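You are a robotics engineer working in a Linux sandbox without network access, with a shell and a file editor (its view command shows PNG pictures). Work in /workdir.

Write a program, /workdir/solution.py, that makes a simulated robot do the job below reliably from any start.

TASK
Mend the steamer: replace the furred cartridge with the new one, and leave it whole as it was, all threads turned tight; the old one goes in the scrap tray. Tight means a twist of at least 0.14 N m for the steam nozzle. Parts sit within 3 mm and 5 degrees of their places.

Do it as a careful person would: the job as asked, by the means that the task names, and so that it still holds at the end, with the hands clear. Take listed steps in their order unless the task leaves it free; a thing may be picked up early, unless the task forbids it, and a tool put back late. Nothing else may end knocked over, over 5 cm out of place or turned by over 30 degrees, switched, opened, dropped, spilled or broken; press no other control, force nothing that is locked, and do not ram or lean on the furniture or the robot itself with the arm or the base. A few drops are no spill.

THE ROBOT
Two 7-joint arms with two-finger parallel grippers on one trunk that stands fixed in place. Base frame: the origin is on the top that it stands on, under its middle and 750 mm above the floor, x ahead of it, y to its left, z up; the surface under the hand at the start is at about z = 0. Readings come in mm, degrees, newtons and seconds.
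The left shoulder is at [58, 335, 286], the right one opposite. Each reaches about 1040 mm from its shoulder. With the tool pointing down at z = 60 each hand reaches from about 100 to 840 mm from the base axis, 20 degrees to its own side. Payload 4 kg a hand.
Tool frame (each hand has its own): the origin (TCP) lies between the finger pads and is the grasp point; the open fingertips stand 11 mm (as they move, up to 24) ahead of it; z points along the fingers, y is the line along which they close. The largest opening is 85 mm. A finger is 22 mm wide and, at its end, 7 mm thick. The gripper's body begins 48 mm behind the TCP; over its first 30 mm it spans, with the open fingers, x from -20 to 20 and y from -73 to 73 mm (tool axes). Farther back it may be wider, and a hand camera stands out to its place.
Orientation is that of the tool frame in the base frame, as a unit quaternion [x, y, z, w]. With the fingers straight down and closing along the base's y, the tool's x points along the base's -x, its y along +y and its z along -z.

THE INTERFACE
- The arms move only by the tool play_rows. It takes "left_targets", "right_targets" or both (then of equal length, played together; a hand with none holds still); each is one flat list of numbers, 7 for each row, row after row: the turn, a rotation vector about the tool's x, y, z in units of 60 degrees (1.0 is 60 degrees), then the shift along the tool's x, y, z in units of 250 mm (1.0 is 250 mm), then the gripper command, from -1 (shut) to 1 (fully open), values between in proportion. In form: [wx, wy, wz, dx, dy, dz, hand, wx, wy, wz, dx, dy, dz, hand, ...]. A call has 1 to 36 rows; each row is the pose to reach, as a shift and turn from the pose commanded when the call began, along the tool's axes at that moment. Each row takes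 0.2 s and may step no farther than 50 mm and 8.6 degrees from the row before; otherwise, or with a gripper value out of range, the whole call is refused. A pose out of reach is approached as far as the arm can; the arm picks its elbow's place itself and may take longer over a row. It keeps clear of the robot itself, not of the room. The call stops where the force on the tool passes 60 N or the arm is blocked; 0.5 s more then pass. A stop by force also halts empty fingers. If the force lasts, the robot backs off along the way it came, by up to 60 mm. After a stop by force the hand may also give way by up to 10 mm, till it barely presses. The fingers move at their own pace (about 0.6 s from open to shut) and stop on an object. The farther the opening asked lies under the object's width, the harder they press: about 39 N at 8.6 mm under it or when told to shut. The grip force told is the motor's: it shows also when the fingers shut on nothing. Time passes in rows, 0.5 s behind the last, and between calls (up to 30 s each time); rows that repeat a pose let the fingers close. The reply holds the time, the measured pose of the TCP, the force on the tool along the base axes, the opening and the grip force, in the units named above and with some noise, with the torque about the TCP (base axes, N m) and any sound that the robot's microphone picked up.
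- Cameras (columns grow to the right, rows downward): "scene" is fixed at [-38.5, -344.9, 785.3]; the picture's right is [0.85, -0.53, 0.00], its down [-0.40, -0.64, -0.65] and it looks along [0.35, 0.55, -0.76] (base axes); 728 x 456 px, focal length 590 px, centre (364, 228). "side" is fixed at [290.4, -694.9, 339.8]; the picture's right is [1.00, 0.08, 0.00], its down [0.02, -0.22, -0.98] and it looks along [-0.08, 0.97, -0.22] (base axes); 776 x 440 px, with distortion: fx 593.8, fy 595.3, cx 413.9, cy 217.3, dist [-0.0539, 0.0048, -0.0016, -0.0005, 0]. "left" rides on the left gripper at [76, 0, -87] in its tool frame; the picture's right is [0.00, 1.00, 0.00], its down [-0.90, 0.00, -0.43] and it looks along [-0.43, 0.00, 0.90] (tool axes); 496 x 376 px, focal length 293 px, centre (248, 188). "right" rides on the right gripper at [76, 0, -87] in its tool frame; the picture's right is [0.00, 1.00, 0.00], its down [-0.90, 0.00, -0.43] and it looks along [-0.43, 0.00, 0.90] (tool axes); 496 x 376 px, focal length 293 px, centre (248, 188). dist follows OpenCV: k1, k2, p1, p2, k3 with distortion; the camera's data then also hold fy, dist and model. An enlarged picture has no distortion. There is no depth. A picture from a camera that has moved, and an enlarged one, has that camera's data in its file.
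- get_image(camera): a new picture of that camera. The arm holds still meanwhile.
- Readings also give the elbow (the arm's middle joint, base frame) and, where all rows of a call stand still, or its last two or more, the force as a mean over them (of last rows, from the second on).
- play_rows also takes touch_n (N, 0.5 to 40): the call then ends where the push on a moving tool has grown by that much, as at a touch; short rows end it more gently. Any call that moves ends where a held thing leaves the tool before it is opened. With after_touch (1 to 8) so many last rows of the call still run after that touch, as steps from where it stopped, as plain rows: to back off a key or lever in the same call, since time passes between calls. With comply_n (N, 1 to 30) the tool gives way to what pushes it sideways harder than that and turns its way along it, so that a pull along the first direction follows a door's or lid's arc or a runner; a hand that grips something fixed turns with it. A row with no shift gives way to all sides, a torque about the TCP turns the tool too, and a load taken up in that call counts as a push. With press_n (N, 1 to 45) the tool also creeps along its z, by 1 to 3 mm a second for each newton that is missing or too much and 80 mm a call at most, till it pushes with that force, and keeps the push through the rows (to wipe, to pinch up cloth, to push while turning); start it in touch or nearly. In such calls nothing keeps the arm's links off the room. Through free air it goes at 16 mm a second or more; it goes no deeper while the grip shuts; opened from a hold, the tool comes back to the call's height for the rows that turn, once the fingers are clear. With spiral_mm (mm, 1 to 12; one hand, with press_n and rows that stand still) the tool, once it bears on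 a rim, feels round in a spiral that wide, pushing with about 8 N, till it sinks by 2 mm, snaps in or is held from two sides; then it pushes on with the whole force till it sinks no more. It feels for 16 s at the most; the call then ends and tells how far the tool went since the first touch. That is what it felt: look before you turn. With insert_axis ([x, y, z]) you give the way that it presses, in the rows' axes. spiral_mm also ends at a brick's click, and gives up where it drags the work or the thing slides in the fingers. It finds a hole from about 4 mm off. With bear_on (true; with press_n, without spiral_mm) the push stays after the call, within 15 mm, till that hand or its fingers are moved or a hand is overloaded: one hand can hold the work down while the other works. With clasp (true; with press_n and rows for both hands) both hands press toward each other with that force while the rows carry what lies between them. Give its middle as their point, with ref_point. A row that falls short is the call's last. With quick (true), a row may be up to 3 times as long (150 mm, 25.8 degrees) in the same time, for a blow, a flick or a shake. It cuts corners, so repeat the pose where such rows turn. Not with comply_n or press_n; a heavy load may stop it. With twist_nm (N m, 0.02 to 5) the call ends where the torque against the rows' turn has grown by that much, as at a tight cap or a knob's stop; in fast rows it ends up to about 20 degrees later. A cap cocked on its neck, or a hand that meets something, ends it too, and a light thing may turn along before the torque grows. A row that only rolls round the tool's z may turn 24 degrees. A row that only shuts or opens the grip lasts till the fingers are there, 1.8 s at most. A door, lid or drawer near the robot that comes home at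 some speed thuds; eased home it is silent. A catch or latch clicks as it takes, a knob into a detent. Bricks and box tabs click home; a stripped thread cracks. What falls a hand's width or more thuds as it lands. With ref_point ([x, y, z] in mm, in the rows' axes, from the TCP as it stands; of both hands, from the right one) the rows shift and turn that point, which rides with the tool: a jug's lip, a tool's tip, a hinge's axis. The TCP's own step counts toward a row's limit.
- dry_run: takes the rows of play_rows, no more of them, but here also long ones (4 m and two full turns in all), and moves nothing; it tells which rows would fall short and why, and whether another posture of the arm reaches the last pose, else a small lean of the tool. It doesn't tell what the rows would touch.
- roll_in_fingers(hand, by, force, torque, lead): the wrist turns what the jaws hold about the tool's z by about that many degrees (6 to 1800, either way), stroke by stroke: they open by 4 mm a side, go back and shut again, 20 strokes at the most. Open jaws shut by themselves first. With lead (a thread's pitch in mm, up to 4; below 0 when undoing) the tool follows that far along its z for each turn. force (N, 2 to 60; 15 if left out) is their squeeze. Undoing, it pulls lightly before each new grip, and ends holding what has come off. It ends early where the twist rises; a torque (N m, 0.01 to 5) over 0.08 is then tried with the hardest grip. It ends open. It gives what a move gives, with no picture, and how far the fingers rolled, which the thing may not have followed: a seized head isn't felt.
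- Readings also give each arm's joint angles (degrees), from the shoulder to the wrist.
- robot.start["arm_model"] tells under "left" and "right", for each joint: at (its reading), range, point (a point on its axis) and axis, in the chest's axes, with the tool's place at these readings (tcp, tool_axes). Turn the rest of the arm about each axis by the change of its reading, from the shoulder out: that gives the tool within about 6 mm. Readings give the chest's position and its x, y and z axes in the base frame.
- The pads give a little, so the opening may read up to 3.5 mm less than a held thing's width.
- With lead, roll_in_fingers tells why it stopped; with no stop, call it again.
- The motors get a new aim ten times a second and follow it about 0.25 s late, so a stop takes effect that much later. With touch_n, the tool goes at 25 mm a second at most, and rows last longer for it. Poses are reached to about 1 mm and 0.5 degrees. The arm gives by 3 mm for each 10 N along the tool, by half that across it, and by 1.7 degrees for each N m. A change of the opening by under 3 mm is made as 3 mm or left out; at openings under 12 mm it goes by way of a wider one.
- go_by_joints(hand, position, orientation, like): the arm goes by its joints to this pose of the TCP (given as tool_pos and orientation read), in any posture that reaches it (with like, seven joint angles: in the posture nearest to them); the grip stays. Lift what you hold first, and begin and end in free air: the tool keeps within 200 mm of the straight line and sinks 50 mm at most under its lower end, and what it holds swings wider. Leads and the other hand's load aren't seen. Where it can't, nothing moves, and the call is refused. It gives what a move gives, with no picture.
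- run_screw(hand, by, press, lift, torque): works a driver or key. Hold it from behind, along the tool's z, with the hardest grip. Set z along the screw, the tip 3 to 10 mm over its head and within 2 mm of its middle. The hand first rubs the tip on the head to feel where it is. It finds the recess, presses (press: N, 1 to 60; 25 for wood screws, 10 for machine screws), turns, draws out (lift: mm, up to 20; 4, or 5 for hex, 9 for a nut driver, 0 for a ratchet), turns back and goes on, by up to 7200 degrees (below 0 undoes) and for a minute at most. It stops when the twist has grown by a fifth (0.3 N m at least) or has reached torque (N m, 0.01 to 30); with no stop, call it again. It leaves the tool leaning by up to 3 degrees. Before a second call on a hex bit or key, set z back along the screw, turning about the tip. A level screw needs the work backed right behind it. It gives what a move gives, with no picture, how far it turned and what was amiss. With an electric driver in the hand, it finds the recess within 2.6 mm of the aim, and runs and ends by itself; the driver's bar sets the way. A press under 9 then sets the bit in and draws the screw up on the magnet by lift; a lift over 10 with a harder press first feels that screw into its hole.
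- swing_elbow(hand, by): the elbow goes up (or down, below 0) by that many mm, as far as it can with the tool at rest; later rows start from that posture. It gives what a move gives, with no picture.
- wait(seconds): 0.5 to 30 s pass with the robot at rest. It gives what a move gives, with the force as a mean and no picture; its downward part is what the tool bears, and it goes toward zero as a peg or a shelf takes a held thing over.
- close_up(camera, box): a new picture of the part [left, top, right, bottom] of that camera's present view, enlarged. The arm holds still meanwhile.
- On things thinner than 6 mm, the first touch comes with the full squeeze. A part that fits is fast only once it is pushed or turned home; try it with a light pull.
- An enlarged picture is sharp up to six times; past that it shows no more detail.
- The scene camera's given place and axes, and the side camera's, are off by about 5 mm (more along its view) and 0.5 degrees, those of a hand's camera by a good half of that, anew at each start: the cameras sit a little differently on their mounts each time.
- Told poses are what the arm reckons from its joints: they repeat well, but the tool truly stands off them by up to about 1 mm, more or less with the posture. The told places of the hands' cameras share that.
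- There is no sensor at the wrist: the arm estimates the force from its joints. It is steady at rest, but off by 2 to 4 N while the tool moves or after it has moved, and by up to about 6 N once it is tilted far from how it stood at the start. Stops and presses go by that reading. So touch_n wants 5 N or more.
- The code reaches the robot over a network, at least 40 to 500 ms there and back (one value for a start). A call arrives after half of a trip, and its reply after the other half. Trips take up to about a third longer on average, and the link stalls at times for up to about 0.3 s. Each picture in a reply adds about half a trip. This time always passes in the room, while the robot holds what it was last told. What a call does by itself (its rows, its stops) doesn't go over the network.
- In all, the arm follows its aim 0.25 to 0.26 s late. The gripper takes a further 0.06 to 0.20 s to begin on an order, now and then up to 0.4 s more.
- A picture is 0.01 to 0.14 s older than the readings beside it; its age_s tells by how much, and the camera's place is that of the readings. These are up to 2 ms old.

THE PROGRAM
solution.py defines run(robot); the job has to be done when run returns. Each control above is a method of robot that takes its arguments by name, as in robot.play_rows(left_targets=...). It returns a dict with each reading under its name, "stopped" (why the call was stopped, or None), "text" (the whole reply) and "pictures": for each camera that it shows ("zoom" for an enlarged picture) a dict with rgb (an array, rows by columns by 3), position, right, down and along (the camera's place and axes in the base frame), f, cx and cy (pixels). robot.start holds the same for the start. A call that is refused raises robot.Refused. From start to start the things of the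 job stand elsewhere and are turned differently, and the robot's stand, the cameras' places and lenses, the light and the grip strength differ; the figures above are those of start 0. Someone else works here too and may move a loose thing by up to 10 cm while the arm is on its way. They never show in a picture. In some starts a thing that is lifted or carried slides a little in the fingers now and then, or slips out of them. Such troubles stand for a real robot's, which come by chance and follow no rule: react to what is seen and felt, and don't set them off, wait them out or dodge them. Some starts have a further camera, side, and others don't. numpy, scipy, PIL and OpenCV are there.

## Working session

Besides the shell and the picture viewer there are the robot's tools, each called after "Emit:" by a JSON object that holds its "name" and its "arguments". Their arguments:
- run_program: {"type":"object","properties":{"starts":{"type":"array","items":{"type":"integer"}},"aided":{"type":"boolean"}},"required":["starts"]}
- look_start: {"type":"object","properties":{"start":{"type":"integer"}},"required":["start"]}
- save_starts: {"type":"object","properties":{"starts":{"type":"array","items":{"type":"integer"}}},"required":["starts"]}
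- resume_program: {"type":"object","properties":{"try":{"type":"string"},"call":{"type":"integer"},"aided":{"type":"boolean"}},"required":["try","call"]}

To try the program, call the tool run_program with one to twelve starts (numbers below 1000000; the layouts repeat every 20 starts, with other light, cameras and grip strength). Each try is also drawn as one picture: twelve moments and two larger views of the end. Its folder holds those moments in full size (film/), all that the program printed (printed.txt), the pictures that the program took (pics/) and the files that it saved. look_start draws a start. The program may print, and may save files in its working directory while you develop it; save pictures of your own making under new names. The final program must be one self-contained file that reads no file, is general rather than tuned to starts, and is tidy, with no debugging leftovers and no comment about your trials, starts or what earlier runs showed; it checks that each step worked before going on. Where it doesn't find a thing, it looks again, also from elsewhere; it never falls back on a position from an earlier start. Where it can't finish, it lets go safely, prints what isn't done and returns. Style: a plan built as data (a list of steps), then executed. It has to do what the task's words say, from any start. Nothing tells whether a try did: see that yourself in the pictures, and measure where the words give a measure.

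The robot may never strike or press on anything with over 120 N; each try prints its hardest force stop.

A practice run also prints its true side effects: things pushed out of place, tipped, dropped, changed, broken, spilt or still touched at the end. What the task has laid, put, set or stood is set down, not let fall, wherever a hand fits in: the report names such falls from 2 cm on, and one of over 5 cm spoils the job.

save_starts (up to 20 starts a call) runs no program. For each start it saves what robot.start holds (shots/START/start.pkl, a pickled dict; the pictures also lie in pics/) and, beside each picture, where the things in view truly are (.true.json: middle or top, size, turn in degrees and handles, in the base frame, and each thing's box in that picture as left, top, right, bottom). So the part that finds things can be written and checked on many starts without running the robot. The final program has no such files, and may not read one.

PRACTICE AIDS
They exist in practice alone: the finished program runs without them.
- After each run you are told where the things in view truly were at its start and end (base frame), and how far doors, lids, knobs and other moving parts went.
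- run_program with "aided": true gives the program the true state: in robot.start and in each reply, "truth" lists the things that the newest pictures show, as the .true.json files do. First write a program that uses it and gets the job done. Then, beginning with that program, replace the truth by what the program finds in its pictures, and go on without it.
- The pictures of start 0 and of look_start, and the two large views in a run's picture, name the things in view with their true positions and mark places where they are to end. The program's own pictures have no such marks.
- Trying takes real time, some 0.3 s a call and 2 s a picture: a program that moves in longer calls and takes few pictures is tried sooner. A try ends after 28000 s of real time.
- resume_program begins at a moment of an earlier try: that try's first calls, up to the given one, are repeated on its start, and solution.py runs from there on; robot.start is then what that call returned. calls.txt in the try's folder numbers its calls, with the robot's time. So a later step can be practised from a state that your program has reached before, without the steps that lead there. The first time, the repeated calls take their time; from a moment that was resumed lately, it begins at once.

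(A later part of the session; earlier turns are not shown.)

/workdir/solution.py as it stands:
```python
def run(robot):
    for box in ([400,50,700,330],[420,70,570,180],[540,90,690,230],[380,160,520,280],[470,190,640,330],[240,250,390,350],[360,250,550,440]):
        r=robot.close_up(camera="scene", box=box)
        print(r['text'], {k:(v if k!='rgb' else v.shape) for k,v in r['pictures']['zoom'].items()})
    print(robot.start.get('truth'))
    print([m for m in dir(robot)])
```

View /tmp/a.png

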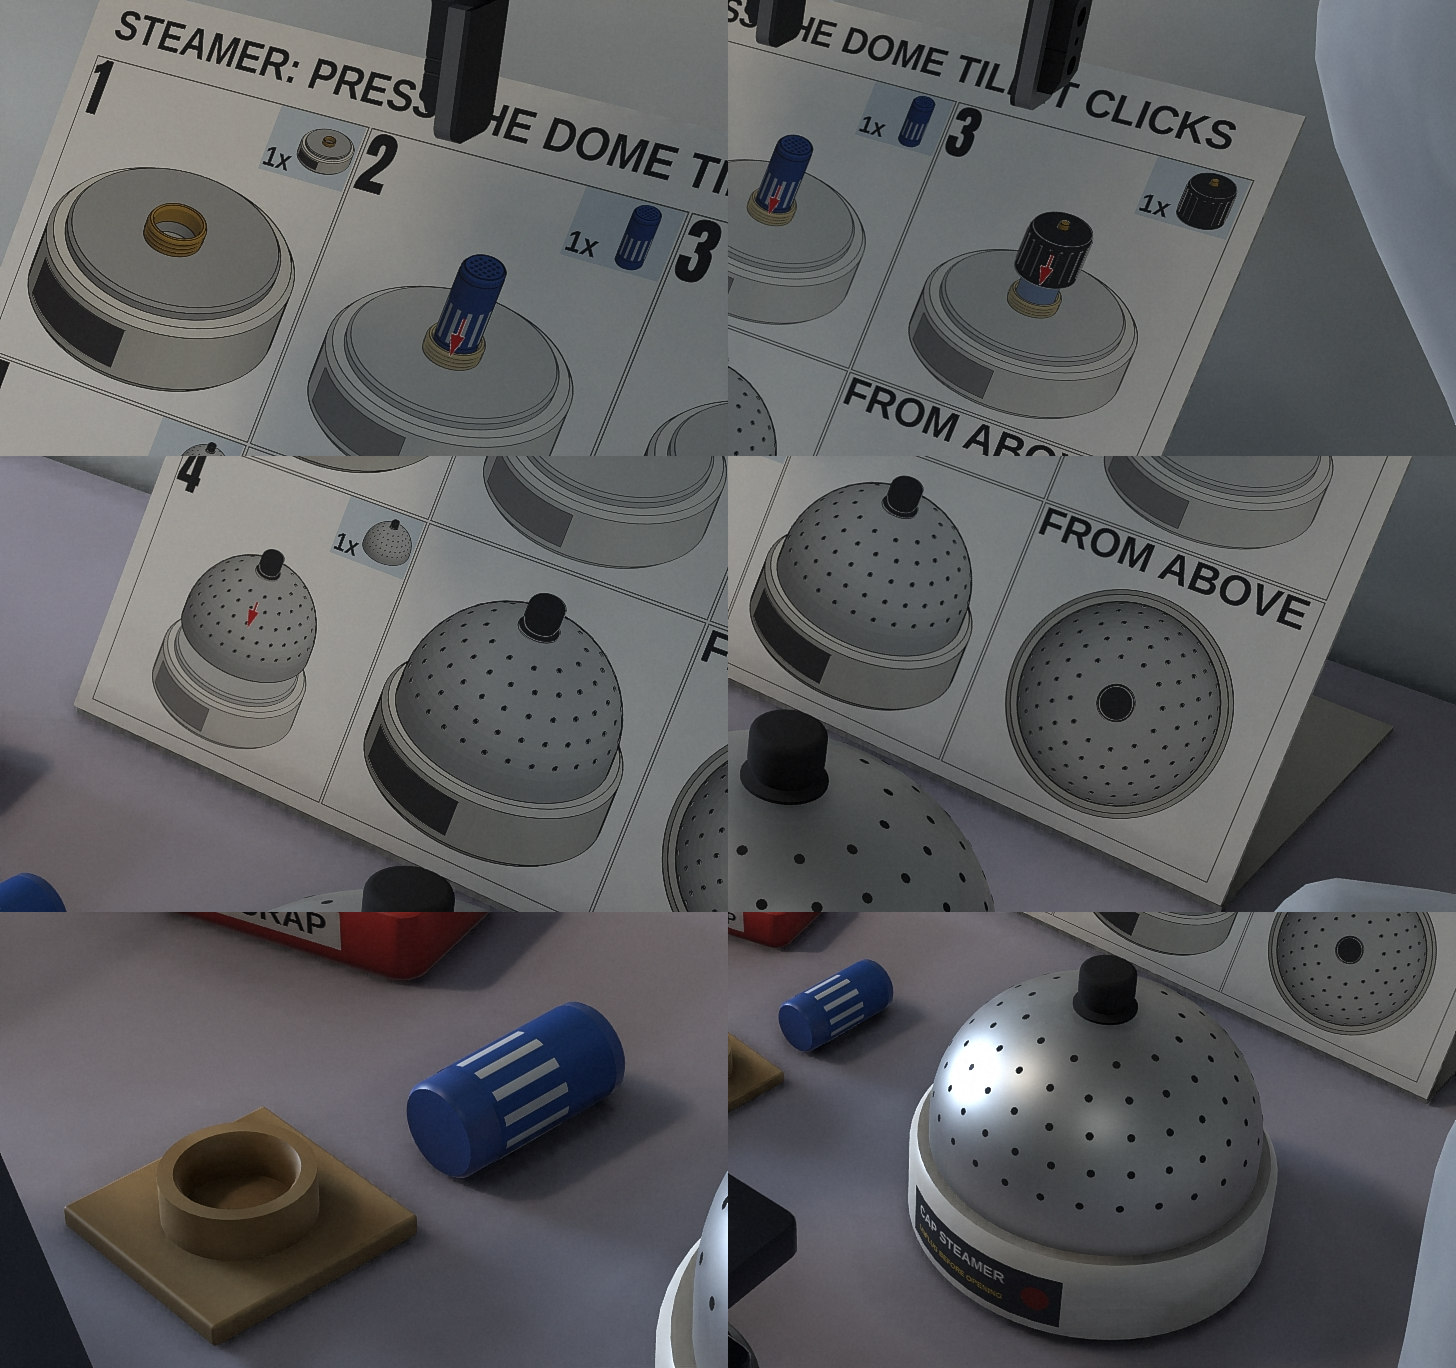

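```bash
mkdir -p /workdir/dev; cd /workdir/dev; cat > xlib.py <<'EOF'
import numpy as np, cv2
from scipy.spatial.transform import Rotation as Rot
np.set_printoptions(precision=2, suppress=True, linewidth=200)
DOWN = np.diag([-1.0, 1.0, -1.0])
def rz(d): return Rot.from_euler('z', d, degrees=True).as_matrix()
def rot(v): return Rot.from_rotvec(np.radians(v)).as_matrix()
def down(yaw=0, pitch=0): return rz(yaw) @ rot([0,pitch,0]) @ DOWN
class X:
    def __init__(s, robot):
        s.r = robot; s.last = robot.start; s.truth = {}; s.grip={'left':1,'right':1}
        s.take(robot.start)
        for h in s.grip:
            if s.last[h+'_grasp_force']>5: s.grip[h]=-1
            else: s.grip[h]=float(np.clip(s.last[h+'_grip_width']/42.5-1,-1,1))
    def take(s, rep):
        if 'left_tool_pos' in rep: s.last = rep
        for t in rep.get('truth') or []:
            if 'centre' in t: s.truth[t['name']] = t
        return rep
    def pos(s,h): return np.array(s.last[h+'_tool_pos'])
    def R(s,h): return Rot.from_quat(s.last[h+'_orientation']).as_matrix()
    def show(s,h,tag=''):
        l=s.last
        extra=[x for x in l['text'].split('\n') if not x.startswith(('left_','right_','chest','time_s'))]
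        print(f"#{s.r._n} {tag} t={l['time_s']} {h} p={l[h+'_tool_pos']} rv={Rot.from_matrix(s.R(h)@DOWN.T).as_rotvec(degrees=True)} F={l[h+'_contact_force']} T={l[h+'_wrist_torque']} w={l[h+'_grip_width']} g={l[h+'_grasp_force']} q={l[h+'_joint angles']} stop={l['stopped']} {extra}")
    def move(s,h,p=None,R=None,w=None,step=30,astep=7,hold=0,tag='',**kw):
        if w is not None: s.grip[h]=float(np.clip(w/42.5-1,-1,1))
        p0,R0=s.pos(h),s.R(h)
        p=p0 if p is None else np.array(p,float); R=R0 if R is None else R
        d=R0.T@(p-p0); rv=Rot.from_matrix(R0.T@R).as_rotvec(degrees=True)
        n=max(1,int(np.ceil(max(np.linalg.norm(d)/step,np.linalg.norm(rv)/astep))))
        if n+hold>36:
            f=(36-hold)/n*0.99
            s.move(h,p0+(p-p0)*f,R0@rot(rv*f),None,step,astep,0,tag,**kw)
            if s.last['stopped']: return s.last
            return s.move(h,p,R,None,step,astep,hold,tag,**kw)
        rows=[]
        for i in list(range(1,n+1))+[n]*hold:
            rows+=list(rv*i/n/60)+list(d*i/n/250)+[s.grip[h]]
        s.take(s.r.play_rows(**{h+'_targets':[float(x) for x in rows]},**kw))
        s.show(h,tag)
        return s.last
    def by(s,h,d,**kw): return s.move(h,s.pos(h)+np.array(d,float),**kw)
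    def pic(s,c):
        r=s.take(s.r.get_image(camera=c)); print('#',s.r._n,'pic',c); return r['pictures'][c]
    def zoom(s,c,box):
        r=s.take(s.r.close_up(camera=c,box=[int(b) for b in box])); print('#',s.r._n,'zoom',c); return r['pictures']['zoom']
    def zoom_at(s,c,p,half=80):
        cam=s.r.start['pictures'][c] if c in s.r.start.get('pictures',{}) and c in('scene','side') else s.pic(c)
        v=np.array(p)-cam['position']; z=v@cam['along']
        u=cam['cx']+cam['f']*(v@cam['right'])/z; w=cam['cy']+cam['f']*(v@cam['down'])/z
        r=half*cam['f']/z; H,W=cam['rgb'].shape[:2]
        return s.zoom(c,[max(0,u-r),max(0,w-r),min(W,u+r),min(H,w+r)])
    def tr(s,*names):
        for n in names or s.truth:
            t=s.truth.get(n)
            if t and 'size' in t: print('   T',n,t['centre'],t['size'],t['yaw'],t['tilt'],t['foot_top_z'])
    def call(s,name,h,**kw):
        s.take(getattr(s.r,name)(**kw)); s.show(h,name); return s.last
EOF
cat > mk.sh <<'EOF'
#!/bin/bash
cat /workdir/dev/xlib.py - > /workdir/solution.py
EOF
chmod +x mk.sh
cat > mont.py <<'EOF'
import sys,cv2,numpy as np,glob,os
# mont.py cols width files...
cols=int(sys.argv[1]); W=int(sys.argv[2]); ims=[]
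for f in sys.argv[3:]:
    im=cv2.imread(f); s=W/im.shape[1]; im=cv2.resize(im,None,fx=s,fy=s,interpolation=cv2.INTER_AREA if s<1 else cv2.INTER_CUBIC)
    cv2.putText(im,os.path.basename(f)[:-4],(4,14),0,0.5,(0,255,255),1); ims.append(im)
H=max(i.shape[0] for i in ims)
ims=[cv2.copyMakeBorder(i,0,H-i.shape[0],0,W-i.shape[1],0) for i in ims]
while len(ims)%cols: ims.append(ims[0]*0)
cv2.imwrite('/tmp/a.png',np.vstack([np.hstack(ims[k:k+cols]) for k in range(0,len(ims),cols)]))
EOF
./mk.sh <<'EOF'
def run(robot):
    x=X(robot); h='right'
    c=np.array(x.truth['cap steamer']['centre'])
    x.move(h,[c[0],c[1],300],down(0)); x.pic(h)
    x.move(h,[c[0],c[1],200],down(0),w=55); x.pic(h)
    x.move(h,[c[0],c[1],162],down(0),step=10); x.pic(h)
    x.move(h,w=0); x.zoom_at('side',[c[0],c[1],150],60)
    for i in range(8):
        x.by(h,[0,0,3],step=1.5,hold=3); x.pic('side'); x.tr('cap steamer','steam dome')
EOF
```

```text
(no output)
```

Emit:
{"name": "run_program", "arguments": {"starts": [0], "aided": true}}

```text
start 0: the program ran to its end; ended at 23 s after 24 calls; force stops 0; side effects: steam dome is still touched; picture: runs/003_start0/film.png
truly, at the start (base frame, mm): cap steamer middle [276.0, -85.0, 36.0], turned -104.0 degrees; new cartridge middle [242.0, 186.0, 43.0], turned -163.0 degrees; steam dome middle [276.0, -85.0, 105.0], turned -104.0 degrees; scrap tray top [364.0, 285.0, 4.0], turned -85.0 degrees; cap steamer leaflet middle [553.0, 40.0, 133.0], turned -94.0 degrees; scrap tray middle [364.0, 285.0, 15.0], turned -85.0 degrees; box lid middle [263.0, 508.0, 100.0], turned -88.0 degrees; baseball cap middle [294.0, 505.0, 74.0], its own corners [[165.0, 584.0, 38.0], [165.0, 441.0, 27.0], [373.0, 430.0, 60.0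], [370.0, 566.0, 82.0]], 71% lying open; cartridge board middle [204.0, 167.0, 12.0], turned -118.0 degrees; storage box middle [263.0, 508.0, 50.0], turned -88.0 degrees
truly, at the end (base frame, mm): cap steamer middle [276.0, -85.0, 36.0], turned -104.0 degrees; new cartridge middle [242.0, 186.0, 43.0], turned -163.0 degrees; steam dome middle [276.0, -85.0, 129.0], turned -104.0 degrees; scrap tray top [364.0, 285.0, 4.0], turned -85.0 degrees; cap steamer leaflet middle [553.0, 40.0, 133.0], turned -94.0 degrees; scrap tray middle [364.0, 285.0, 15.0], turned -85.0 degrees; cartridge board middle [204.0, 167.0, 12.0], turned -118.0 degrees; box lid middle [263.0, 508.0, 100.0], turned -88.0 degrees; baseball cap middle [294.0, 505.0, 74.0], its own corners [[165.0, 584.0, 38.0], [165.0, 441.0, 27.0], [373.0, 430.0, 60.0], [370.0, 566.0, 82.0]], 71% lying open; storage box middle [263.0, 508.0, 50.0], turned -88.0 degrees
  t=13.0 right p=[276.4, -84.9, 171.5] rv=[0. 0. 0.] F=[-1.0, 0.4, -1.7] T=[0.01, -0.16, 0.06] w=26.3 g=38.5 q=[22.1, 16.3, -32.2, 118.8, 11.6, 47.9, 118.9] stop=None ["right joints allow a turn about the tool's z of: [360.0, -130.0]"]
# 15 pic side
   T cap steamer [276.0, -85.0, 36.0] [190.0, 190.0, 72.0] -104.0 0 [0.0, 72.0]
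   T steam dome [277.0, -85.0, 114.0] [171.0, 171.0, 106.0] -104.0 0 [61.0, 167.0]
#16  t=15.0 right p=[276.2, -84.7, 174.4] rv=[0. 0. 0.] F=[-1.3, 1.2, -1.8] T=[-0.14, -0.14, -0.05] w=26.3 g=38.5 q=[21.9, 16.0, -32.3, 118.5, 11.4, 48.4, 119.2] stop=None ["right joints allow a turn about the tool's z of: [360.0, -130.0]"]
# 17 pic side
   T cap steamer [276.0, -85.0, 36.0] [190.0, 190.0, 72.0] -104.0 0 [0.0, 72.0]
   T steam dome [277.0, -85.0, 117.0] [171.0, 171.0, 106.0] -104.0 0 [64.0, 170.0]
#18  t=17.0 right p=[276.0, -85.1, 177.2] rv=[0. 0. 0.] F=[-0.5, 0.6, -2.5] T=[-0.14, -0.03, 0.0] w=26.3 g=38.9 q=[21.7, 15.6, -32.5, 118.3, 11.0, 49.0, 119.5] stop=None ["right joints allow a turn about the tool's z of: [320.0, -130.0]"]
# 19 pic side
   T cap steamer [276.0, -85.0, 36.0] [190.0, 190.0, 72.0] -104.0 0 [0.0, 72.0]
   T steam dome [276.0, -85.0, 120.0] [171.0, 171.0, 106.0] -104.0 0 [67.0, 173.0]
#20  t=19.0 right p=[275.9, -85.1, 180.2] rv=[0. 0. 0.] F=[-0.8, 1.7, -2.6] T=[-0.25, -0.19, -0.15] w=26.3 g=38.8 q=[21.5, 15.2, -32.6, 118.0, 10.8, 49.6, 119.8] stop=None ["right joints allow a turn about the tool's z of: [320.0, -130.0]"]
# 21 pic side
   T cap steamer [276.0, -85.0, 36.0] [190.0, 190.0, 72.0] -104.0 0 [0.0, 72.0]
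   T steam dome [276.0, -85.0, 123.0] [171.0, 171.0, 106.0] -104.0 0 [70.0, 176.0]
#22  t=20.9 right p=[275.9, -85.1, 183.1] rv=[0. 0. 0.] F=[-0.8, 0.6, -2.0] T=[-0.12, -0.14, 0.03] w=26.3 g=38.7 q=[21.3, 14.9, -32.7, 117.7, 10.5, 50.1, 120.0] stop=None ["right joints allow a turn about the tool's z of: [320.0, -130.0]"]
# 23 pic side
   T cap steamer [276.0, -85.0, 36.0] [190.0, 190.0, 72.0] -104.0 0 [0.0, 72.0]
   T steam dome [276.0, -85.0, 126.0] [171.0, 171.0, 106.0] -104.0 0 [73.0, 179.0]
#24  t=22.9 right p=[276.0, -85.3, 186.3] rv=[0. 0. 0.] F=[-1.2, 1.1, -2.5] T=[-0.03, -0.08, -0.12] w=26.3 g=38.7 q=[21.1, 14.6, -32.8, 117.4, 10.2, 50.7, 120.4] stop=None ["right joints allow a turn about the tool's z of: [320.0, -130.0]"]
# 25 pic side
   T cap steamer [276.0, -85.0, 36.0] [190.0, 190.0, 72.0] -104.0 0 [0.0, 72.0]
   T steam dome [276.0, -85.0, 129.0] [171.0, 171.0, 106.0] -104.0 0 [76.0, 182.0]
```

```bash
cd /workdir/runs/003_start0; grep -v "T cap" printed.txt | head -22 | cut -c1-260; cd pics; ls *png; python3 /workdir/dev/mont.py 2 600 00[1-9]_right.png *zoom.png
```

```text
#2  t=1.5 right p=[275.6, -85.1, 299.8] rv=[-0.11 -0.11  0.  ] F=[-0.5, 0.5, 0.7] T=[0.05, -0.13, 0.04] w=85.1 g=0.1 q=[18.0, 5.4, -33.2, 103.3, 3.3, 72.2, 127.8] stop=None ["right joints allow a turn about the tool's z of: [300.0, -50.0]"]
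# 3 pic right
#4  t=3.2 right p=[276.1, -84.5, 200.0] rv=[-0.11  0.   -0.11] F=[-0.9, 0.0, 1.9] T=[-0.03, -0.36, -0.09] w=55.2 g=0.0 q=[20.8, 13.2, -32.9, 115.8, 8.9, 53.5, 121.6] stop=None ["right joints allow a turn about the tool's z of: [310.0, -130.0]"]
# 5 pic right
#6  t=5.0 right p=[276.3, -84.9, 161.9] rv=[0. 0. 0.] F=[-0.7, 1.1, 2.2] T=[-0.28, -0.21, 0.0] w=55.2 g=0.1 q=[22.7, 17.4, -31.6, 119.7, 12.5, 46.1, 118.0] stop=None ["right joints allow a turn about the tool's z of: [360.0, -130.0]"]
# 7 pic right
#8  t=7.0 right p=[276.2, -85.1, 162.1] rv=[0. 0. 0.] F=[-0.5, 1.6, 2.5] T=[-0.41, -0.2, 0.01] w=26.3 g=38.4 q=[22.7, 17.3, -31.7, 119.8, 12.5, 46.1, 118.0] stop=None ["right joints allow a turn about the tool's z of: [360.0, -130.0]"]
# 9 zoom side
#10  t=9.0 right p=[276.1, -85.0, 164.4] rv=[0. 0. 0.] F=[-0.3, 1.7, -2.0] T=[-0.27, -0.05, -0.06] w=26.3 g=38.9 q=[22.6, 17.0, -31.8, 119.5, 12.3, 46.6, 118.2] stop=None ["right joints allow a turn about the tool's z of: [360.0, -130.0]", 'heard: pop']
# 11 pic side
   T steam dome [276.0, -85.0, 108.0] [171.0, 171.0, 106.0] -104.0 0 [55.0, 161.0]
#12  t=11.0 right p=[276.2, -84.7, 168.2] rv=[0. 0. 0.] F=[-0.5, 0.6, -2.5] T=[-0.15, -0.12, -0.14] w=26.3 g=39.2 q=[22.3, 16.6, -32.0, 119.1, 11.9, 47.3, 118.6] stop=None ["right joints allow a turn about the tool's z of: [360.0, -130.0]"]
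# 13 pic side
   T steam dome [277.0, -85.0, 111.0] [171.0, 171.0, 106.0] -104.0 0 [58.0, 164.0]
#14  t=13.0 right p=[276.4, -84.9, 171.5] rv=[0. 0. 0.] F=[-1.0, 0.4, -1.7] T=[0.01, -0.16, 0.06] w=26.3 g=38.5 q=[22.1, 16.3, -32.2, 118.8, 11.6, 47.9, 118.9] stop=None ["right joints allow a turn about the tool's z of: [360.0, -130.0]"]
# 15 pic side
   T steam dome [277.0, -85.0, 114.0] [171.0, 171.0, 106.0] -104.0 0 [61.0, 167.0]
#16  t=15.0 right p=[276.2, -84.7, 174.4] rv=[0. 0. 0.] F=[-1.3, 1.2, -1.8] T=[-0.14, -0.14, -0.05] w=26.3 g=38.5 q=[21.9, 16.0, -32.3, 118.5, 11.4, 48.4, 119.2] stop=None ["right joints allow a turn about the tool's z of: [360.0, -130.0]"]
# 17 pic side
   T steam dome [277.0, -85.0, 117.0] [171.0, 171.0, 106.0] -104.0 0 [64.0, 170.0]
#18  t=17.0 right p=[276.0, -85.1, 177.2] rv=[0. 0. 0.] F=[-0.5, 0.6, -2.5] T=[-0.14, -0.03, 0.0] w=26.3 g=38.9 q=[21.7, 15.6, -32.5, 118.3, 11.0, 49.0, 119.5] stop=None ["right joints allow a turn about the tool's z of: [320.0, -130.0]"]
# 19 pic side
000_left.png
000_right.png
000_scene.png
000_side.png
002_right.png
004_right.png
006_right.png
009_zoom.png
011_side.png
014_side.png
016_side.png
018_side.png
021_side.png
023_side.png
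025_side.png
028_side.png
```

View /tmp/a.png

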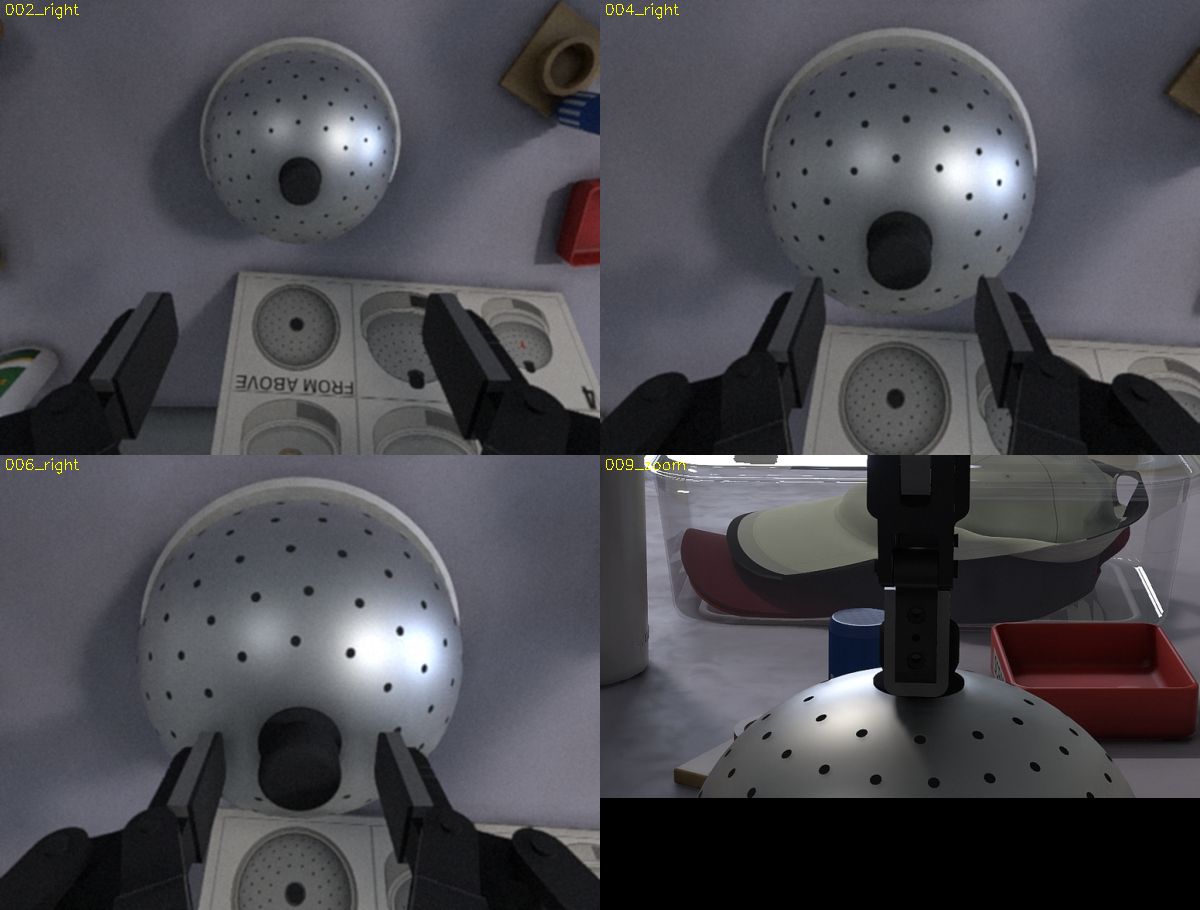

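```bash
cd /workdir/dev; ./mk.sh <<'EOF'
def run(robot):
    x=X(robot); h='right'
    c=np.array([276,-85,36.])
    x.move(h,[c[0],c[1],280],down(0)); x.pic(h); x.pic('side'); x.tr('cap steamer','steam dome','steam nozzle','furred cartridge')
    x.move(h,[c[0]+30,c[1]-210,280],down(0)); x.pic(h)
    x.move(h,[c[0]+30,c[1]-210,125],down(0))
    x.by(h,[0,0,-25],step=2,touch_n=6)
    x.move(h,w=60); x.by(h,[0,0,150]); x.pic(h);x.tr('steam dome')
    x.move(h,[c[0],c[1],300],down(0),w=85); x.pic(h)
    x.zoom_at('side',[c[0],c[1],90],50)
    x.move(h,[c[0],c[1],180],down(0)); x.pic(h); x.zoom(h,[170,110,330,270]); x.tr()
EOF
```

```text
(no output)
```

Emit:
{"name": "resume_program", "arguments": {"try": "003_start0", "call": 24, "aided": true}}

```text
start 0: the program ran to its end; ended at 41 s after 16 calls; force stops 0; side effects: none; picture: runs/004_start0/film.png
truly, at the start (base frame, mm): cap steamer middle [276.0, -85.0, 36.0], turned -104.0 degrees; new cartridge middle [242.0, 186.0, 43.0], turned -163.0 degrees; steam dome middle [276.0, -85.0, 105.0], turned -104.0 degrees; scrap tray top [364.0, 285.0, 4.0], turned -85.0 degrees; cap steamer leaflet middle [553.0, 40.0, 133.0], turned -94.0 degrees; scrap tray middle [364.0, 285.0, 15.0], turned -85.0 degrees; box lid middle [263.0, 508.0, 100.0], turned -88.0 degrees; baseball cap middle [294.0, 505.0, 74.0], its own corners [[165.0, 584.0, 38.0], [165.0, 441.0, 27.0], [373.0, 430.0, 60.0], [370.0, 566.0, 82.0]], 71% lying open; cartridge board middle [204.0, 167.0, 12.0], turned -118.0 degrees; storage box middle [263.0, 508.0, 50.0], turned -88.0 degrees
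truly, at the end (base frame, mm): cap steamer middle [276.0, -85.0, 36.0], turned -104.0 degrees; new cartridge middle [242.0, 186.0, 43.0], turned -163.0 degrees; steam nozzle middle [276.0, -85.0, 86.0], turned -104.0 degrees; steam dome middle [305.0, -293.0, 53.0], turned -103.0 degrees; scrap tray top [364.0, 285.0, 4.0], turned -85.0 degrees; cap steamer leaflet middle [553.0, 40.0, 133.0], turned -94.0 degrees; cartridge board middle [204.0, 167.0, 12.0], turned -118.0 degrees; scrap tray middle [364.0, 285.0, 15.0], turned -85.0 degrees; box lid middle [263.0, 508.0, 100.0], turned -88.0 degrees; baseball cap middle [294.0, 505.0, 74.0], its own corners [[165.0, 584.0, 38.0], [165.0, 441.0, 27.0], [373.0, 430.0, 60.0], [370.0, 566.0, 82.0]], 71% lying open; storage box middle [263.0, 508.0, 50.0], turned -88.0 degrees
truly, parts that move: lint roller roll turns from 0 (shut) to 360 (open) degrees: 0 at the start, 0 to 0 on the way, 0 at the end
w a turn about the tool's z of: [360.0, -100.0]", "stopped in row 11 (right hand): the force on the tool changed by as much as was asked; the commanded pose now lies on the row's line, as far along as the tool got"]
#9  t=33.9 right p=[305.1, -293.3, 110.0] rv=[0.11 0.   0.34] F=[-0.9, 1.5, 1.1] T=[-0.24, -0.08, -0.14] w=59.9 g=0.1 q=[-7.1, 14.5, -17.9, 137.5, 9.0, 29.0, 162.2] stop=None ["right joints allow a turn about the tool's z of: [360.0, -100.0]"]
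#10  t=35.6 right p=[305.5, -293.7, 259.9] rv=[0.34 0.   0.46] F=[-0.6, 2.5, -0.8] T=[-0.36, -0.08, 0.03] w=59.9 g=0.0 q=[-13.2, -4.6, -19.1, 119.9, -2.0, 64.5, 175.3] stop=None ["right joints allow a turn about the tool's z of: [360.0, 0.0]"]
# 11 pic right
   T steam dome [305.0, -293.0, 53.0] [171.0, 171.0, 106.0] -103.0 0 [0.0, 106.0]
#12  t=38.1 right p=[276.5, -85.3, 299.8] rv=[-0.23  0.11 -0.23] F=[-0.8, 0.4, -0.2] T=[0.1, -0.14, 0.01] w=85.1 g=0.1 q=[10.4, 6.5, -41.8, 102.9, 4.5, 72.5, 126.4] stop=None ["right joints allow a turn about the tool's z of: [300.0, -50.0]"]
# 13 pic right
# 14 zoom side
#15  t=40.3 right p=[276.3, -84.9, 179.6] rv=[0.11 0.23 0.23] F=[-0.7, 1.6, 0.2] T=[-0.11, -0.34, -0.08] w=85.1 g=0.1 q=[15.7, 16.8, -39.9, 117.8, 13.7, 50.0, 116.9] stop=None ["right joints allow a turn about the tool's z of: [360.0, -130.0]"]
# 16 pic right
# 17 zoom right
   T cap steamer [276.0, -85.0, 36.0] [190.0, 190.0, 72.0] -104.0 0 [0.0, 72.0]
   T new cartridge [242.0, 186.0, 43.0] [34.0, 34.0, 70.0] -163.0 0 [8.0, 78.0]
   T steam dome [305.0, -293.0, 53.0] [171.0, 171.0, 106.0] -103.0 0 [0.0, 106.0]
   T cap steamer leaflet [553.0, 40.0, 133.0] [420.0, 193.0, 265.0] -94.0 0 [0.0, 265.0]
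   T scrap tray [364.0, 285.0, 15.0] [120.0, 100.0, 30.0] -85.0 0 [0.0, 30.0]
   T cartridge board [204.0, 167.0, 12.0] [80.0, 80.0, 24.0] -118.0 0 [0.0, 24.0]
   T box lid [263.0, 508.0, 100.0] [233.0, 367.0, 15.0] -88.0 0 [92.0, 108.0]
   T cap brush [209.0, -428.0, 16.0] [175.0, 38.0, 32.0] -62.0 0 [0.0, 32.0]
   T storage box [263.0, 508.0, 50.0] [224.0, 358.0, 100.0] -88.0 0 [0.0, 100.0]
   T steam nozzle [276.0, -85.0, 86.0] [55.0, 55.0, 51.0] -104.0 0 [60.0, 111.0]
   T spray bottle [600.0, -485.0, 135.0] [111.0, 58.0, 270.0] -70.0 0 [0.0, 270.0]
   T lid of the empty box [495.0, -665.0, 100.0] [233.0, 367.0, 15.0] -92.0 0 [92.0, 108.0]
   T lint roller [215.0, -658.0, 26.0] [213.0, 30.0, 29.0] 82.0 0 [12.0, 40.0]
   T empty storage box [495.0, -665.0, 50.0] [224.0, 358.0, 100.0] -92.0 0 [0.0, 100.0]
```

```bash
cd /workdir/runs/004_start0; head -14 printed.txt | cut -c1-200; cd pics; ls *png; python3 /workdir/dev/mont.py 3 496 $(ls *png | grep -v 000_ | tail -9)
```

```text
#2  t=24.7 right p=[276.1, -85.1, 280.4] rv=[ 0.    0.   -0.11] F=[-1.8, 1.9, -2.7] T=[-0.14, -0.35, 0.03] w=26.3 g=38.0 q=[17.3, 6.7, -34.4, 106.0, 4.0, 68.6, 126.9] stop=None ["right joints allow a 
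# 3 pic right
# 4 pic side
   T cap steamer [276.0, -85.0, 36.0] [190.0, 190.0, 72.0] -104.0 0 [0.0, 72.0]
   T steam dome [276.0, -85.0, 223.0] [171.0, 171.0, 106.0] -104.0 0 [170.0, 276.0]
   T steam nozzle [276.0, -85.0, 86.0] [55.0, 55.0, 51.0] -104.0 0 [60.0, 111.0]
#5  t=27.7 right p=[307.3, -295.4, 278.2] rv=[-0.11  0.   -0.11] F=[-1.3, 0.6, -1.7] T=[-0.07, -0.09, 0.0] w=26.3 g=38.8 q=[-4.2, -5.6, -10.7, 117.3, -1.0, 68.2, 173.8] stop=None ["right joints allow 
# 6 pic right
#7  t=29.9 right p=[305.0, -293.1, 125.4] rv=[0.34 0.11 0.46] F=[-1.2, 0.9, 0.0] T=[-0.08, -0.27, 0.08] w=26.3 g=38.6 q=[-1.9, 11.2, -11.2, 136.2, 3.3, 32.9, 168.6] stop=None ["right joints allow a tu
#8  t=32.8 right p=[305.4, -293.3, 110.0] rv=[0.11 0.   0.34] F=[-0.4, 1.0, -0.4] T=[-0.11, -0.2, -0.08] w=26.3 g=38.8 q=[-7.1, 14.5, -17.9, 137.5, 9.0, 29.0, 162.2] stop=stopped in row 11 (right hand
#9  t=33.9 right p=[305.1, -293.3, 110.0] rv=[0.11 0.   0.34] F=[-0.9, 1.5, 1.1] T=[-0.24, -0.08, -0.14] w=59.9 g=0.1 q=[-7.1, 14.5, -17.9, 137.5, 9.0, 29.0, 162.2] stop=None ["right joints allow a tu
#10  t=35.6 right p=[305.5, -293.7, 259.9] rv=[0.34 0.   0.46] F=[-0.6, 2.5, -0.8] T=[-0.36, -0.08, 0.03] w=59.9 g=0.0 q=[-13.2, -4.6, -19.1, 119.9, -2.0, 64.5, 175.3] stop=None ["right joints allow a
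# 11 pic right
   T steam dome [305.0, -293.0, 53.0] [171.0, 171.0, 106.0] -103.0 0 [0.0, 106.0]
029_side.png
031_right.png
032_side.png
034_right.png
041_right.png
043_right.png
044_zoom.png
047_right.png
048_zoom.png
```

View /tmp/a.png

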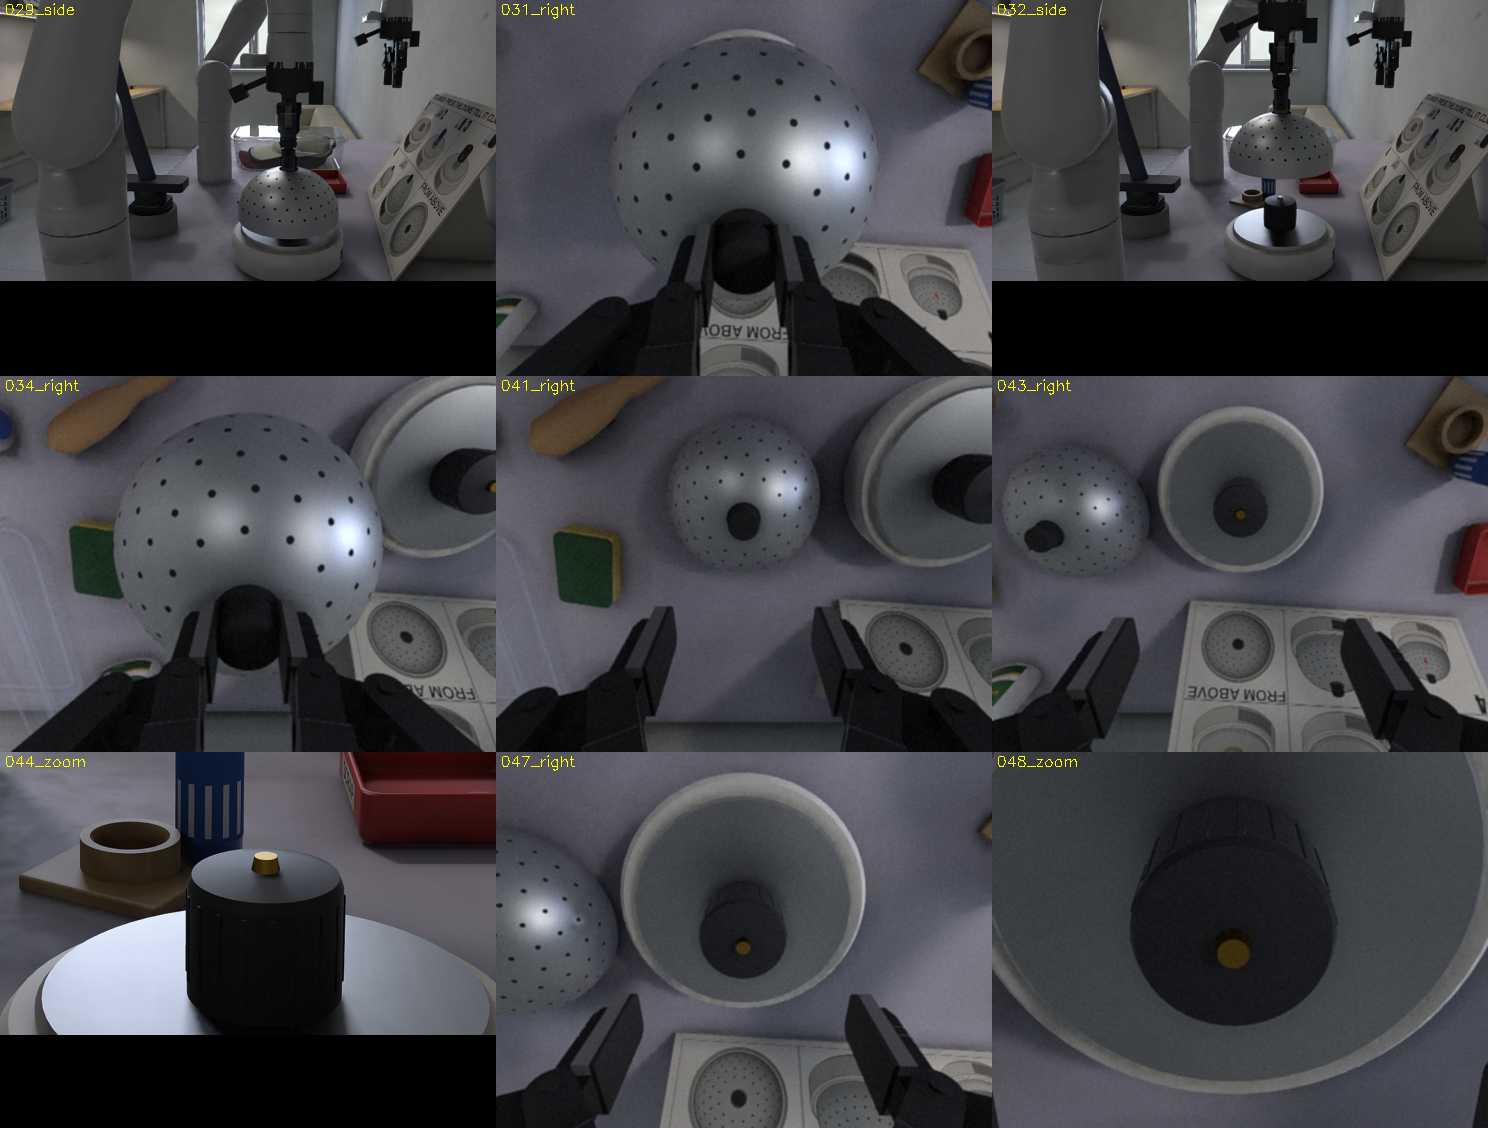

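```bash
cd /workdir/dev; ./mk.sh <<'EOF'
def run(robot):
    x=X(robot); h='right'
    c=np.array([276,-85,36.])
    x.move(h,[c[0],c[1],92],down(0),step=20); x.pic(h)
    x.move(h,w=0)
    x.pic('side'); x.tr('cap steamer','steam nozzle')
    for i in range(8):
        x.call('roll_in_fingers',h,hand=h,by=-120,lead=-3,force=30,torque=1.0)
        x.pic('side'); x.tr('cap steamer','steam nozzle')
        if x.last[h+'_grasp_force']>5: break
EOF
tail -3 ../runs/004_start0/calls.txt
```

```text
38 40.3 s play_rows
39 40.5 s get_image
40 40.8 s close_up
```

Emit:
{"name": "resume_program", "arguments": {"try": "004_start0", "call": 40, "aided": true}}

```text
start 0: the program ran to its end; ended at 202 s after 20 calls; force stops 0; side effects: none; picture: runs/005_start0/film.png
truly, at the start (base frame, mm): cap steamer middle [276.0, -85.0, 36.0], turned -104.0 degrees; new cartridge middle [242.0, 186.0, 43.0], turned -163.0 degrees; steam dome middle [276.0, -85.0, 105.0], turned -104.0 degrees; scrap tray top [364.0, 285.0, 4.0], turned -85.0 degrees; cap steamer leaflet middle [553.0, 40.0, 133.0], turned -94.0 degrees; scrap tray middle [364.0, 285.0, 15.0], turned -85.0 degrees; box lid middle [263.0, 508.0, 100.0], turned -88.0 degrees; baseball cap middle [294.0, 505.0, 74.0], its own corners [[165.0, 584.0, 38.0], [165.0, 441.0, 27.0], [373.0, 430.0, 60.0], [370.0, 566.0, 82.0]], 71% lying open; cartridge board middle [204.0, 167.0, 12.0], turned -118.0 degrees; storage box middle [263.0, 508.0, 50.0], turned -88.0 degrees
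truly, at the end (base frame, mm): cap steamer middle [276.0, -85.0, 36.0], turned -104.0 degrees; new cartridge middle [242.0, 186.0, 43.0], turned -163.0 degrees; steam nozzle middle [276.0, -85.0, 93.0], turned 142.0 degrees; steam dome middle [305.0, -293.0, 53.0], turned -103.0 degrees; scrap tray top [364.0, 285.0, 4.0], turned -85.0 degrees; cartridge board middle [204.0, 167.0, 12.0], turned -118.0 degrees; cap steamer leaflet middle [553.0, 40.0, 133.0], turned -94.0 degrees; scrap tray middle [364.0, 285.0, 15.0], turned -85.0 degrees; box lid middle [263.0, 508.0, 100.0], turned -88.0 degrees; baseball cap middle [294.0, 505.0, 74.0], its own corners [[165.0, 584.0, 38.0], [165.0, 441.0, 27.0], [373.0, 430.0, 60.0], [370.0, 566.0, 82.0]], 71% lying open; storage box middle [263.0, 508.0, 50.0], turned -88.0 degrees
zle [276.0, -85.0, 88.0] [55.0, 55.0, 51.0] 137.0 0 [62.0, 113.0]
#10 roll_in_fingers t=103.2 right p=[276.2, -85.1, 95.2] rv=[ 1.15 -0.34 -0.11] F=[-0.8, 0.3, 0.5] T=[-0.12, -0.22, 0.06] w=68.3 g=0.1 q=[14.8, 29.9, -44.4, 125.8, 35.7, 36.1, 95.0] stop=None ['fingers rolled: -120.0', 'strokes: 3']
# 11 pic side
   T cap steamer [276.0, -85.0, 36.0] [190.0, 190.0, 72.0] -104.0 0 [0.0, 72.0]
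   T steam nozzle [276.0, -85.0, 89.0] [55.0, 55.0, 51.0] -103.0 0 [63.0, 114.0]
#12 roll_in_fingers t=123.8 right p=[276.3, -85.2, 96.4] rv=[ 1.15 -0.34 -0.11] F=[0.1, 1.2, 0.2] T=[-0.11, -0.11, -0.01] w=68.0 g=0.1 q=[11.1, 32.0, -50.1, 125.5, 39.9, 38.5, 90.7] stop=None ['fingers rolled: -120.0', 'strokes: 3']
# 13 pic side
   T cap steamer [276.0, -85.0, 36.0] [190.0, 190.0, 72.0] -104.0 0 [0.0, 72.0]
   T steam nozzle [276.0, -85.0, 90.0] [55.0, 55.0, 51.0] 18.0 0 [64.0, 115.0]
#14 roll_in_fingers t=143.2 right p=[275.9, -85.3, 97.8] rv=[ 1.83 -0.23  0.  ] F=[-0.4, 0.7, 0.5] T=[-0.14, -0.07, -0.04] w=68.3 g=0.0 q=[9.8, 31.9, -51.1, 126.0, 40.1, 38.0, 90.9] stop=None ['fingers rolled: -120.0', 'strokes: 3']
# 15 pic side
   T cap steamer [276.0, -85.0, 36.0] [190.0, 190.0, 72.0] -104.0 0 [0.0, 72.0]
   T steam nozzle [276.0, -85.0, 91.0] [55.0, 55.0, 51.0] 138.0 0 [65.0, 116.0]
#16 roll_in_fingers t=162.5 right p=[276.7, -85.3, 100.2] rv=[1.72 0.11 0.  ] F=[-1.5, 0.6, 0.2] T=[0.08, -0.26, -0.15] w=68.3 g=0.1 q=[9.3, 32.1, -51.8, 125.3, 39.6, 39.1, 91.5] stop=None ['fingers rolled: -120.0', 'strokes: 3']
# 17 pic side
   T cap steamer [276.0, -85.0, 36.0] [190.0, 190.0, 72.0] -104.0 0 [0.0, 72.0]
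   T steam nozzle [276.0, -85.0, 92.0] [55.0, 55.0, 51.0] -101.0 0 [66.0, 117.0]
#18 roll_in_fingers t=181.5 right p=[276.3, -85.6, 101.9] rv=[2.18 0.46 0.11] F=[-0.7, 1.0, 1.0] T=[-0.16, -0.11, -0.11] w=68.3 g=0.0 q=[8.0, 32.1, -52.9, 125.4, 39.3, 39.0, 92.2] stop=None ['fingers rolled: -120.0', 'strokes: 3']
# 19 pic side
   T cap steamer [276.0, -85.0, 36.0] [190.0, 190.0, 72.0] -104.0 0 [0.0, 72.0]
   T steam nozzle [276.0, -85.0, 93.0] [55.0, 55.0, 51.0] 20.0 0 [67.0, 118.0]
#20 roll_in_fingers t=201.8 right p=[277.1, -85.4, 103.5] rv=[2.64 0.8  0.34] F=[-0.2, 0.4, 0.9] T=[-0.02, 0.01, -0.07] w=68.9 g=0.0 q=[6.5, 32.5, -54.2, 125.2, 39.2, 39.5, 93.0] stop=None ['fingers rolled: -120.0', 'strokes: 3']
# 21 pic side
   T cap steamer [276.0, -85.0, 36.0] [190.0, 190.0, 72.0] -104.0 0 [0.0, 72.0]
   T steam nozzle [276.0, -85.0, 93.0] [55.0, 55.0, 51.0] 142.0 0 [68.0, 119.0]
```

```bash
cd /workdir/dev; ./mk.sh <<'EOF'
def run(robot):
    x=X(robot); h='right'
    c=np.array([276,-85,36.])
    x.move(h,[c[0],c[1],100],down(-200),astep=8,w=75)
    x.move(h,w=0)
    yaw=-200
    for i in range(8):
        yaw+=30
        x.move(h,[c[0],c[1],100+(i+1)*0.25],down(yaw))
        r=x.move(h,[c[0],c[1],100+(i+1)*0.25+6],step=1,touch_n=6)
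        x.pic('side'); x.tr('cap steamer','steam nozzle')
        if not r['stopped']: break
        x.move(h,[c[0],c[1],100+(i+1)*0.25])
EOF
tail -1 ../runs/005_start0/calls.txt; head -8 ../runs/005_start0/printed.txt | cut -c1-300
```

```text
60 201.9 s get_image
#2  t=42.5 right p=[275.8, -84.8, 91.7] rv=[-0.23 -0.11 -0.34] F=[-0.8, -0.1, 0.7] T=[0.07, -0.07, -0.15] w=85.1 g=0.2 q=[24.6, 27.4, -31.6, 125.2, 26.0, 33.9, 104.5] stop=None ["right joints allow a turn about the tool's z of: [360.0, -120.0]"]
# 3 pic right
#4  t=44.6 right p=[275.9, -84.7, 92.2] rv=[-0.11 -0.23 -0.34] F=[-1.2, 0.2, 0.9] T=[0.02, -0.13, -0.1] w=54.3 g=38.0 q=[24.6, 27.2, -31.6, 125.2, 25.9, 33.9, 104.4] stop=None ["right joints allow a turn about the tool's z of: [360.0, -120.0]"]
# 5 pic side
   T cap steamer [276.0, -85.0, 36.0] [190.0, 190.0, 72.0] -104.0 0 [0.0, 72.0]
   T steam nozzle [276.0, -85.0, 86.0] [55.0, 55.0, 51.0] -104.0 0 [60.0, 111.0]
#6 roll_in_fingers t=64.0 right p=[275.6, -85.0, 93.2] rv=[ 0.23 -0.34 -0.23] F=[-0.5, 0.8, -0.6] T=[-0.03, -0.12, -0.02] w=67.5 g=0.1 q=[18.5, 29.3, -40.2, 125.4, 33.1, 35.8, 97.1] stop=None ['fingers rolled: -120.0', 'strokes: 3']
# 7 pic side
```

Emit:
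{"name": "resume_program", "arguments": {"try": "005_start0", "call": 60, "aided": true}}

```text
start 0: the program ran to its end; ended at 244 s after 34 calls; force stops 0; side effects: steam nozzle is still touched; picture: runs/006_start0/film.png
truly, at the start (base frame, mm): cap steamer middle [276.0, -85.0, 36.0], turned -104.0 degrees; new cartridge middle [242.0, 186.0, 43.0], turned -163.0 degrees; steam dome middle [276.0, -85.0, 105.0], turned -104.0 degrees; scrap tray top [364.0, 285.0, 4.0], turned -85.0 degrees; cap steamer leaflet middle [553.0, 40.0, 133.0], turned -94.0 degrees; scrap tray middle [364.0, 285.0, 15.0], turned -85.0 degrees; box lid middle [263.0, 508.0, 100.0], turned -88.0 degrees; baseball cap middle [294.0, 505.0, 74.0], its own corners [[165.0, 584.0, 38.0], [165.0, 441.0, 27.0], [373.0, 430.0, 60.0], [370.0, 566.0, 82.0]], 71% lying open; cartridge board middle [204.0, 167.0, 12.0], turned -118.0 degrees; storage box middle [263.0, 508.0, 50.0], turned -88.0 degrees
truly, at the end (base frame, mm): cap steamer middle [275.0, -86.0, 36.0], turned -104.0 degrees; new cartridge middle [242.0, 186.0, 43.0], turned -163.0 degrees; steam nozzle middle [275.0, -86.0, 93.0], turned 52.0 degrees; steam dome middle [305.0, -293.0, 53.0], turned -103.0 degrees; scrap tray top [364.0, 285.0, 4.0], turned -85.0 degrees; cartridge board middle [204.0, 167.0, 12.0], turned -118.0 degrees; cap steamer leaflet middle [553.0, 40.0, 133.0], turned -94.0 degrees; scrap tray middle [364.0, 285.0, 15.0], turned -85.0 degrees; box lid middle [263.0, 508.0, 100.0], turned -88.0 degrees; baseball cap middle [294.0, 505.0, 74.0], its own corners [[165.0, 584.0, 38.0], [165.0, 441.0, 27.0], [373.0, 430.0, 60.0], [370.0, 566.0, 82.0]], 71%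 lying open; storage box middle [263.0, 508.0, 50.0], turned -88.0 degrees
's z of: [360.0, -150.0]"]
#28  t=237.0 right p=[276.7, -85.3, 100.3] rv=[ 0.   -0.23  9.87] F=[-0.3, -4.0, -1.5] T=[0.23, -0.36, 0.02] w=54.0 g=37.8 q=[-0.4, 68.8, -95.6, 124.1, 69.5, 82.8, 66.4] stop=None ["right joints allow a turn about the tool's z of: [360.0, -120.0]"]
#29  t=238.2 right p=[276.6, -85.2, 100.3] rv=[ 0.   -0.46  9.87] F=[3.0, -5.6, 0.7] T=[0.29, -0.1, -0.1] w=54.0 g=38.7 q=[-0.2, 68.6, -95.5, 124.2, 69.6, 82.7, 66.2] stop=stopped in row 2 (right hand): the force on the tool changed by as much as was asked; the commanded pose now lies on the row's line, as far along as the tool got ["right joints allow a turn about the tool's z of: [360.0, -120.0]", "stopped in row 2 (right hand): the force on the tool changed by as much as was asked; the commanded pose now lies on the row's line, as far along as the tool got"]
# 30 pic side
   T cap steamer [276.0, -85.0, 36.0] [190.0, 190.0, 72.0] -104.0 0 [0.0, 72.0]
   T steam nozzle [276.0, -85.0, 92.0] [55.0, 55.0, 51.0] 22.0 0 [67.0, 118.0]
#31  t=239.4 right p=[276.5, -85.3, 100.2] rv=[ 0.   -0.46  9.87] F=[1.9, -3.0, 0.6] T=[-0.42, -0.41, -0.01] w=54.0 g=38.9 q=[-0.2, 68.6, -95.5, 124.3, 69.6, 82.7, 66.1] stop=None ["right joints allow a turn about the tool's z of: [360.0, -120.0]"]
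#32  t=241.0 right p=[276.2, -85.0, 100.6] rv=[-0.12 -0.12 40.24] F=[2.8, -4.2, -2.9] T=[0.08, -0.41, -0.17] w=54.0 g=38.4 q=[0.5, 72.8, -99.2, 124.1, 70.8, 87.8, 94.8] stop=None ["right joints allow a turn about the tool's z of: [360.0, -90.0]"]
#33  t=242.5 right p=[276.2, -85.0, 100.6] rv=[-0.12 -0.12 40.24] F=[4.0, -4.7, 0.6] T=[0.05, 0.18, -0.09] w=54.0 g=38.3 q=[0.5, 72.6, -99.0, 124.1, 70.8, 87.7, 94.8] stop=stopped in row 4 (right hand): the force on the tool changed by as much as was asked; the commanded pose now lies on the row's line, as far along as the tool got ["right joints allow a turn about the tool's z of: [360.0, -90.0]", "stopped in row 4 (right hand): the force on the tool changed by as much as was asked; the commanded pose now lies on the row's line, as far along as the tool got"]
# 34 pic side
   T cap steamer [275.0, -86.0, 36.0] [190.0, 190.0, 72.0] -104.0 0 [0.0, 72.0]
   T steam nozzle [275.0, -85.0, 93.0] [55.0, 55.0, 51.0] 52.0 0 [67.0, 118.0]
#35  t=243.7 right p=[275.9, -85.0, 100.6] rv=[-0.12  0.12 40.39] F=[2.6, -3.6, -2.3] T=[0.07, -0.35, -0.09] w=54.0 g=39.0 q=[0.6, 72.7, -99.0, 123.9, 70.6, 87.7, 95.0] stop=None ["right joints allow a turn about the tool's z of: [360.0, -90.0]"]
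```

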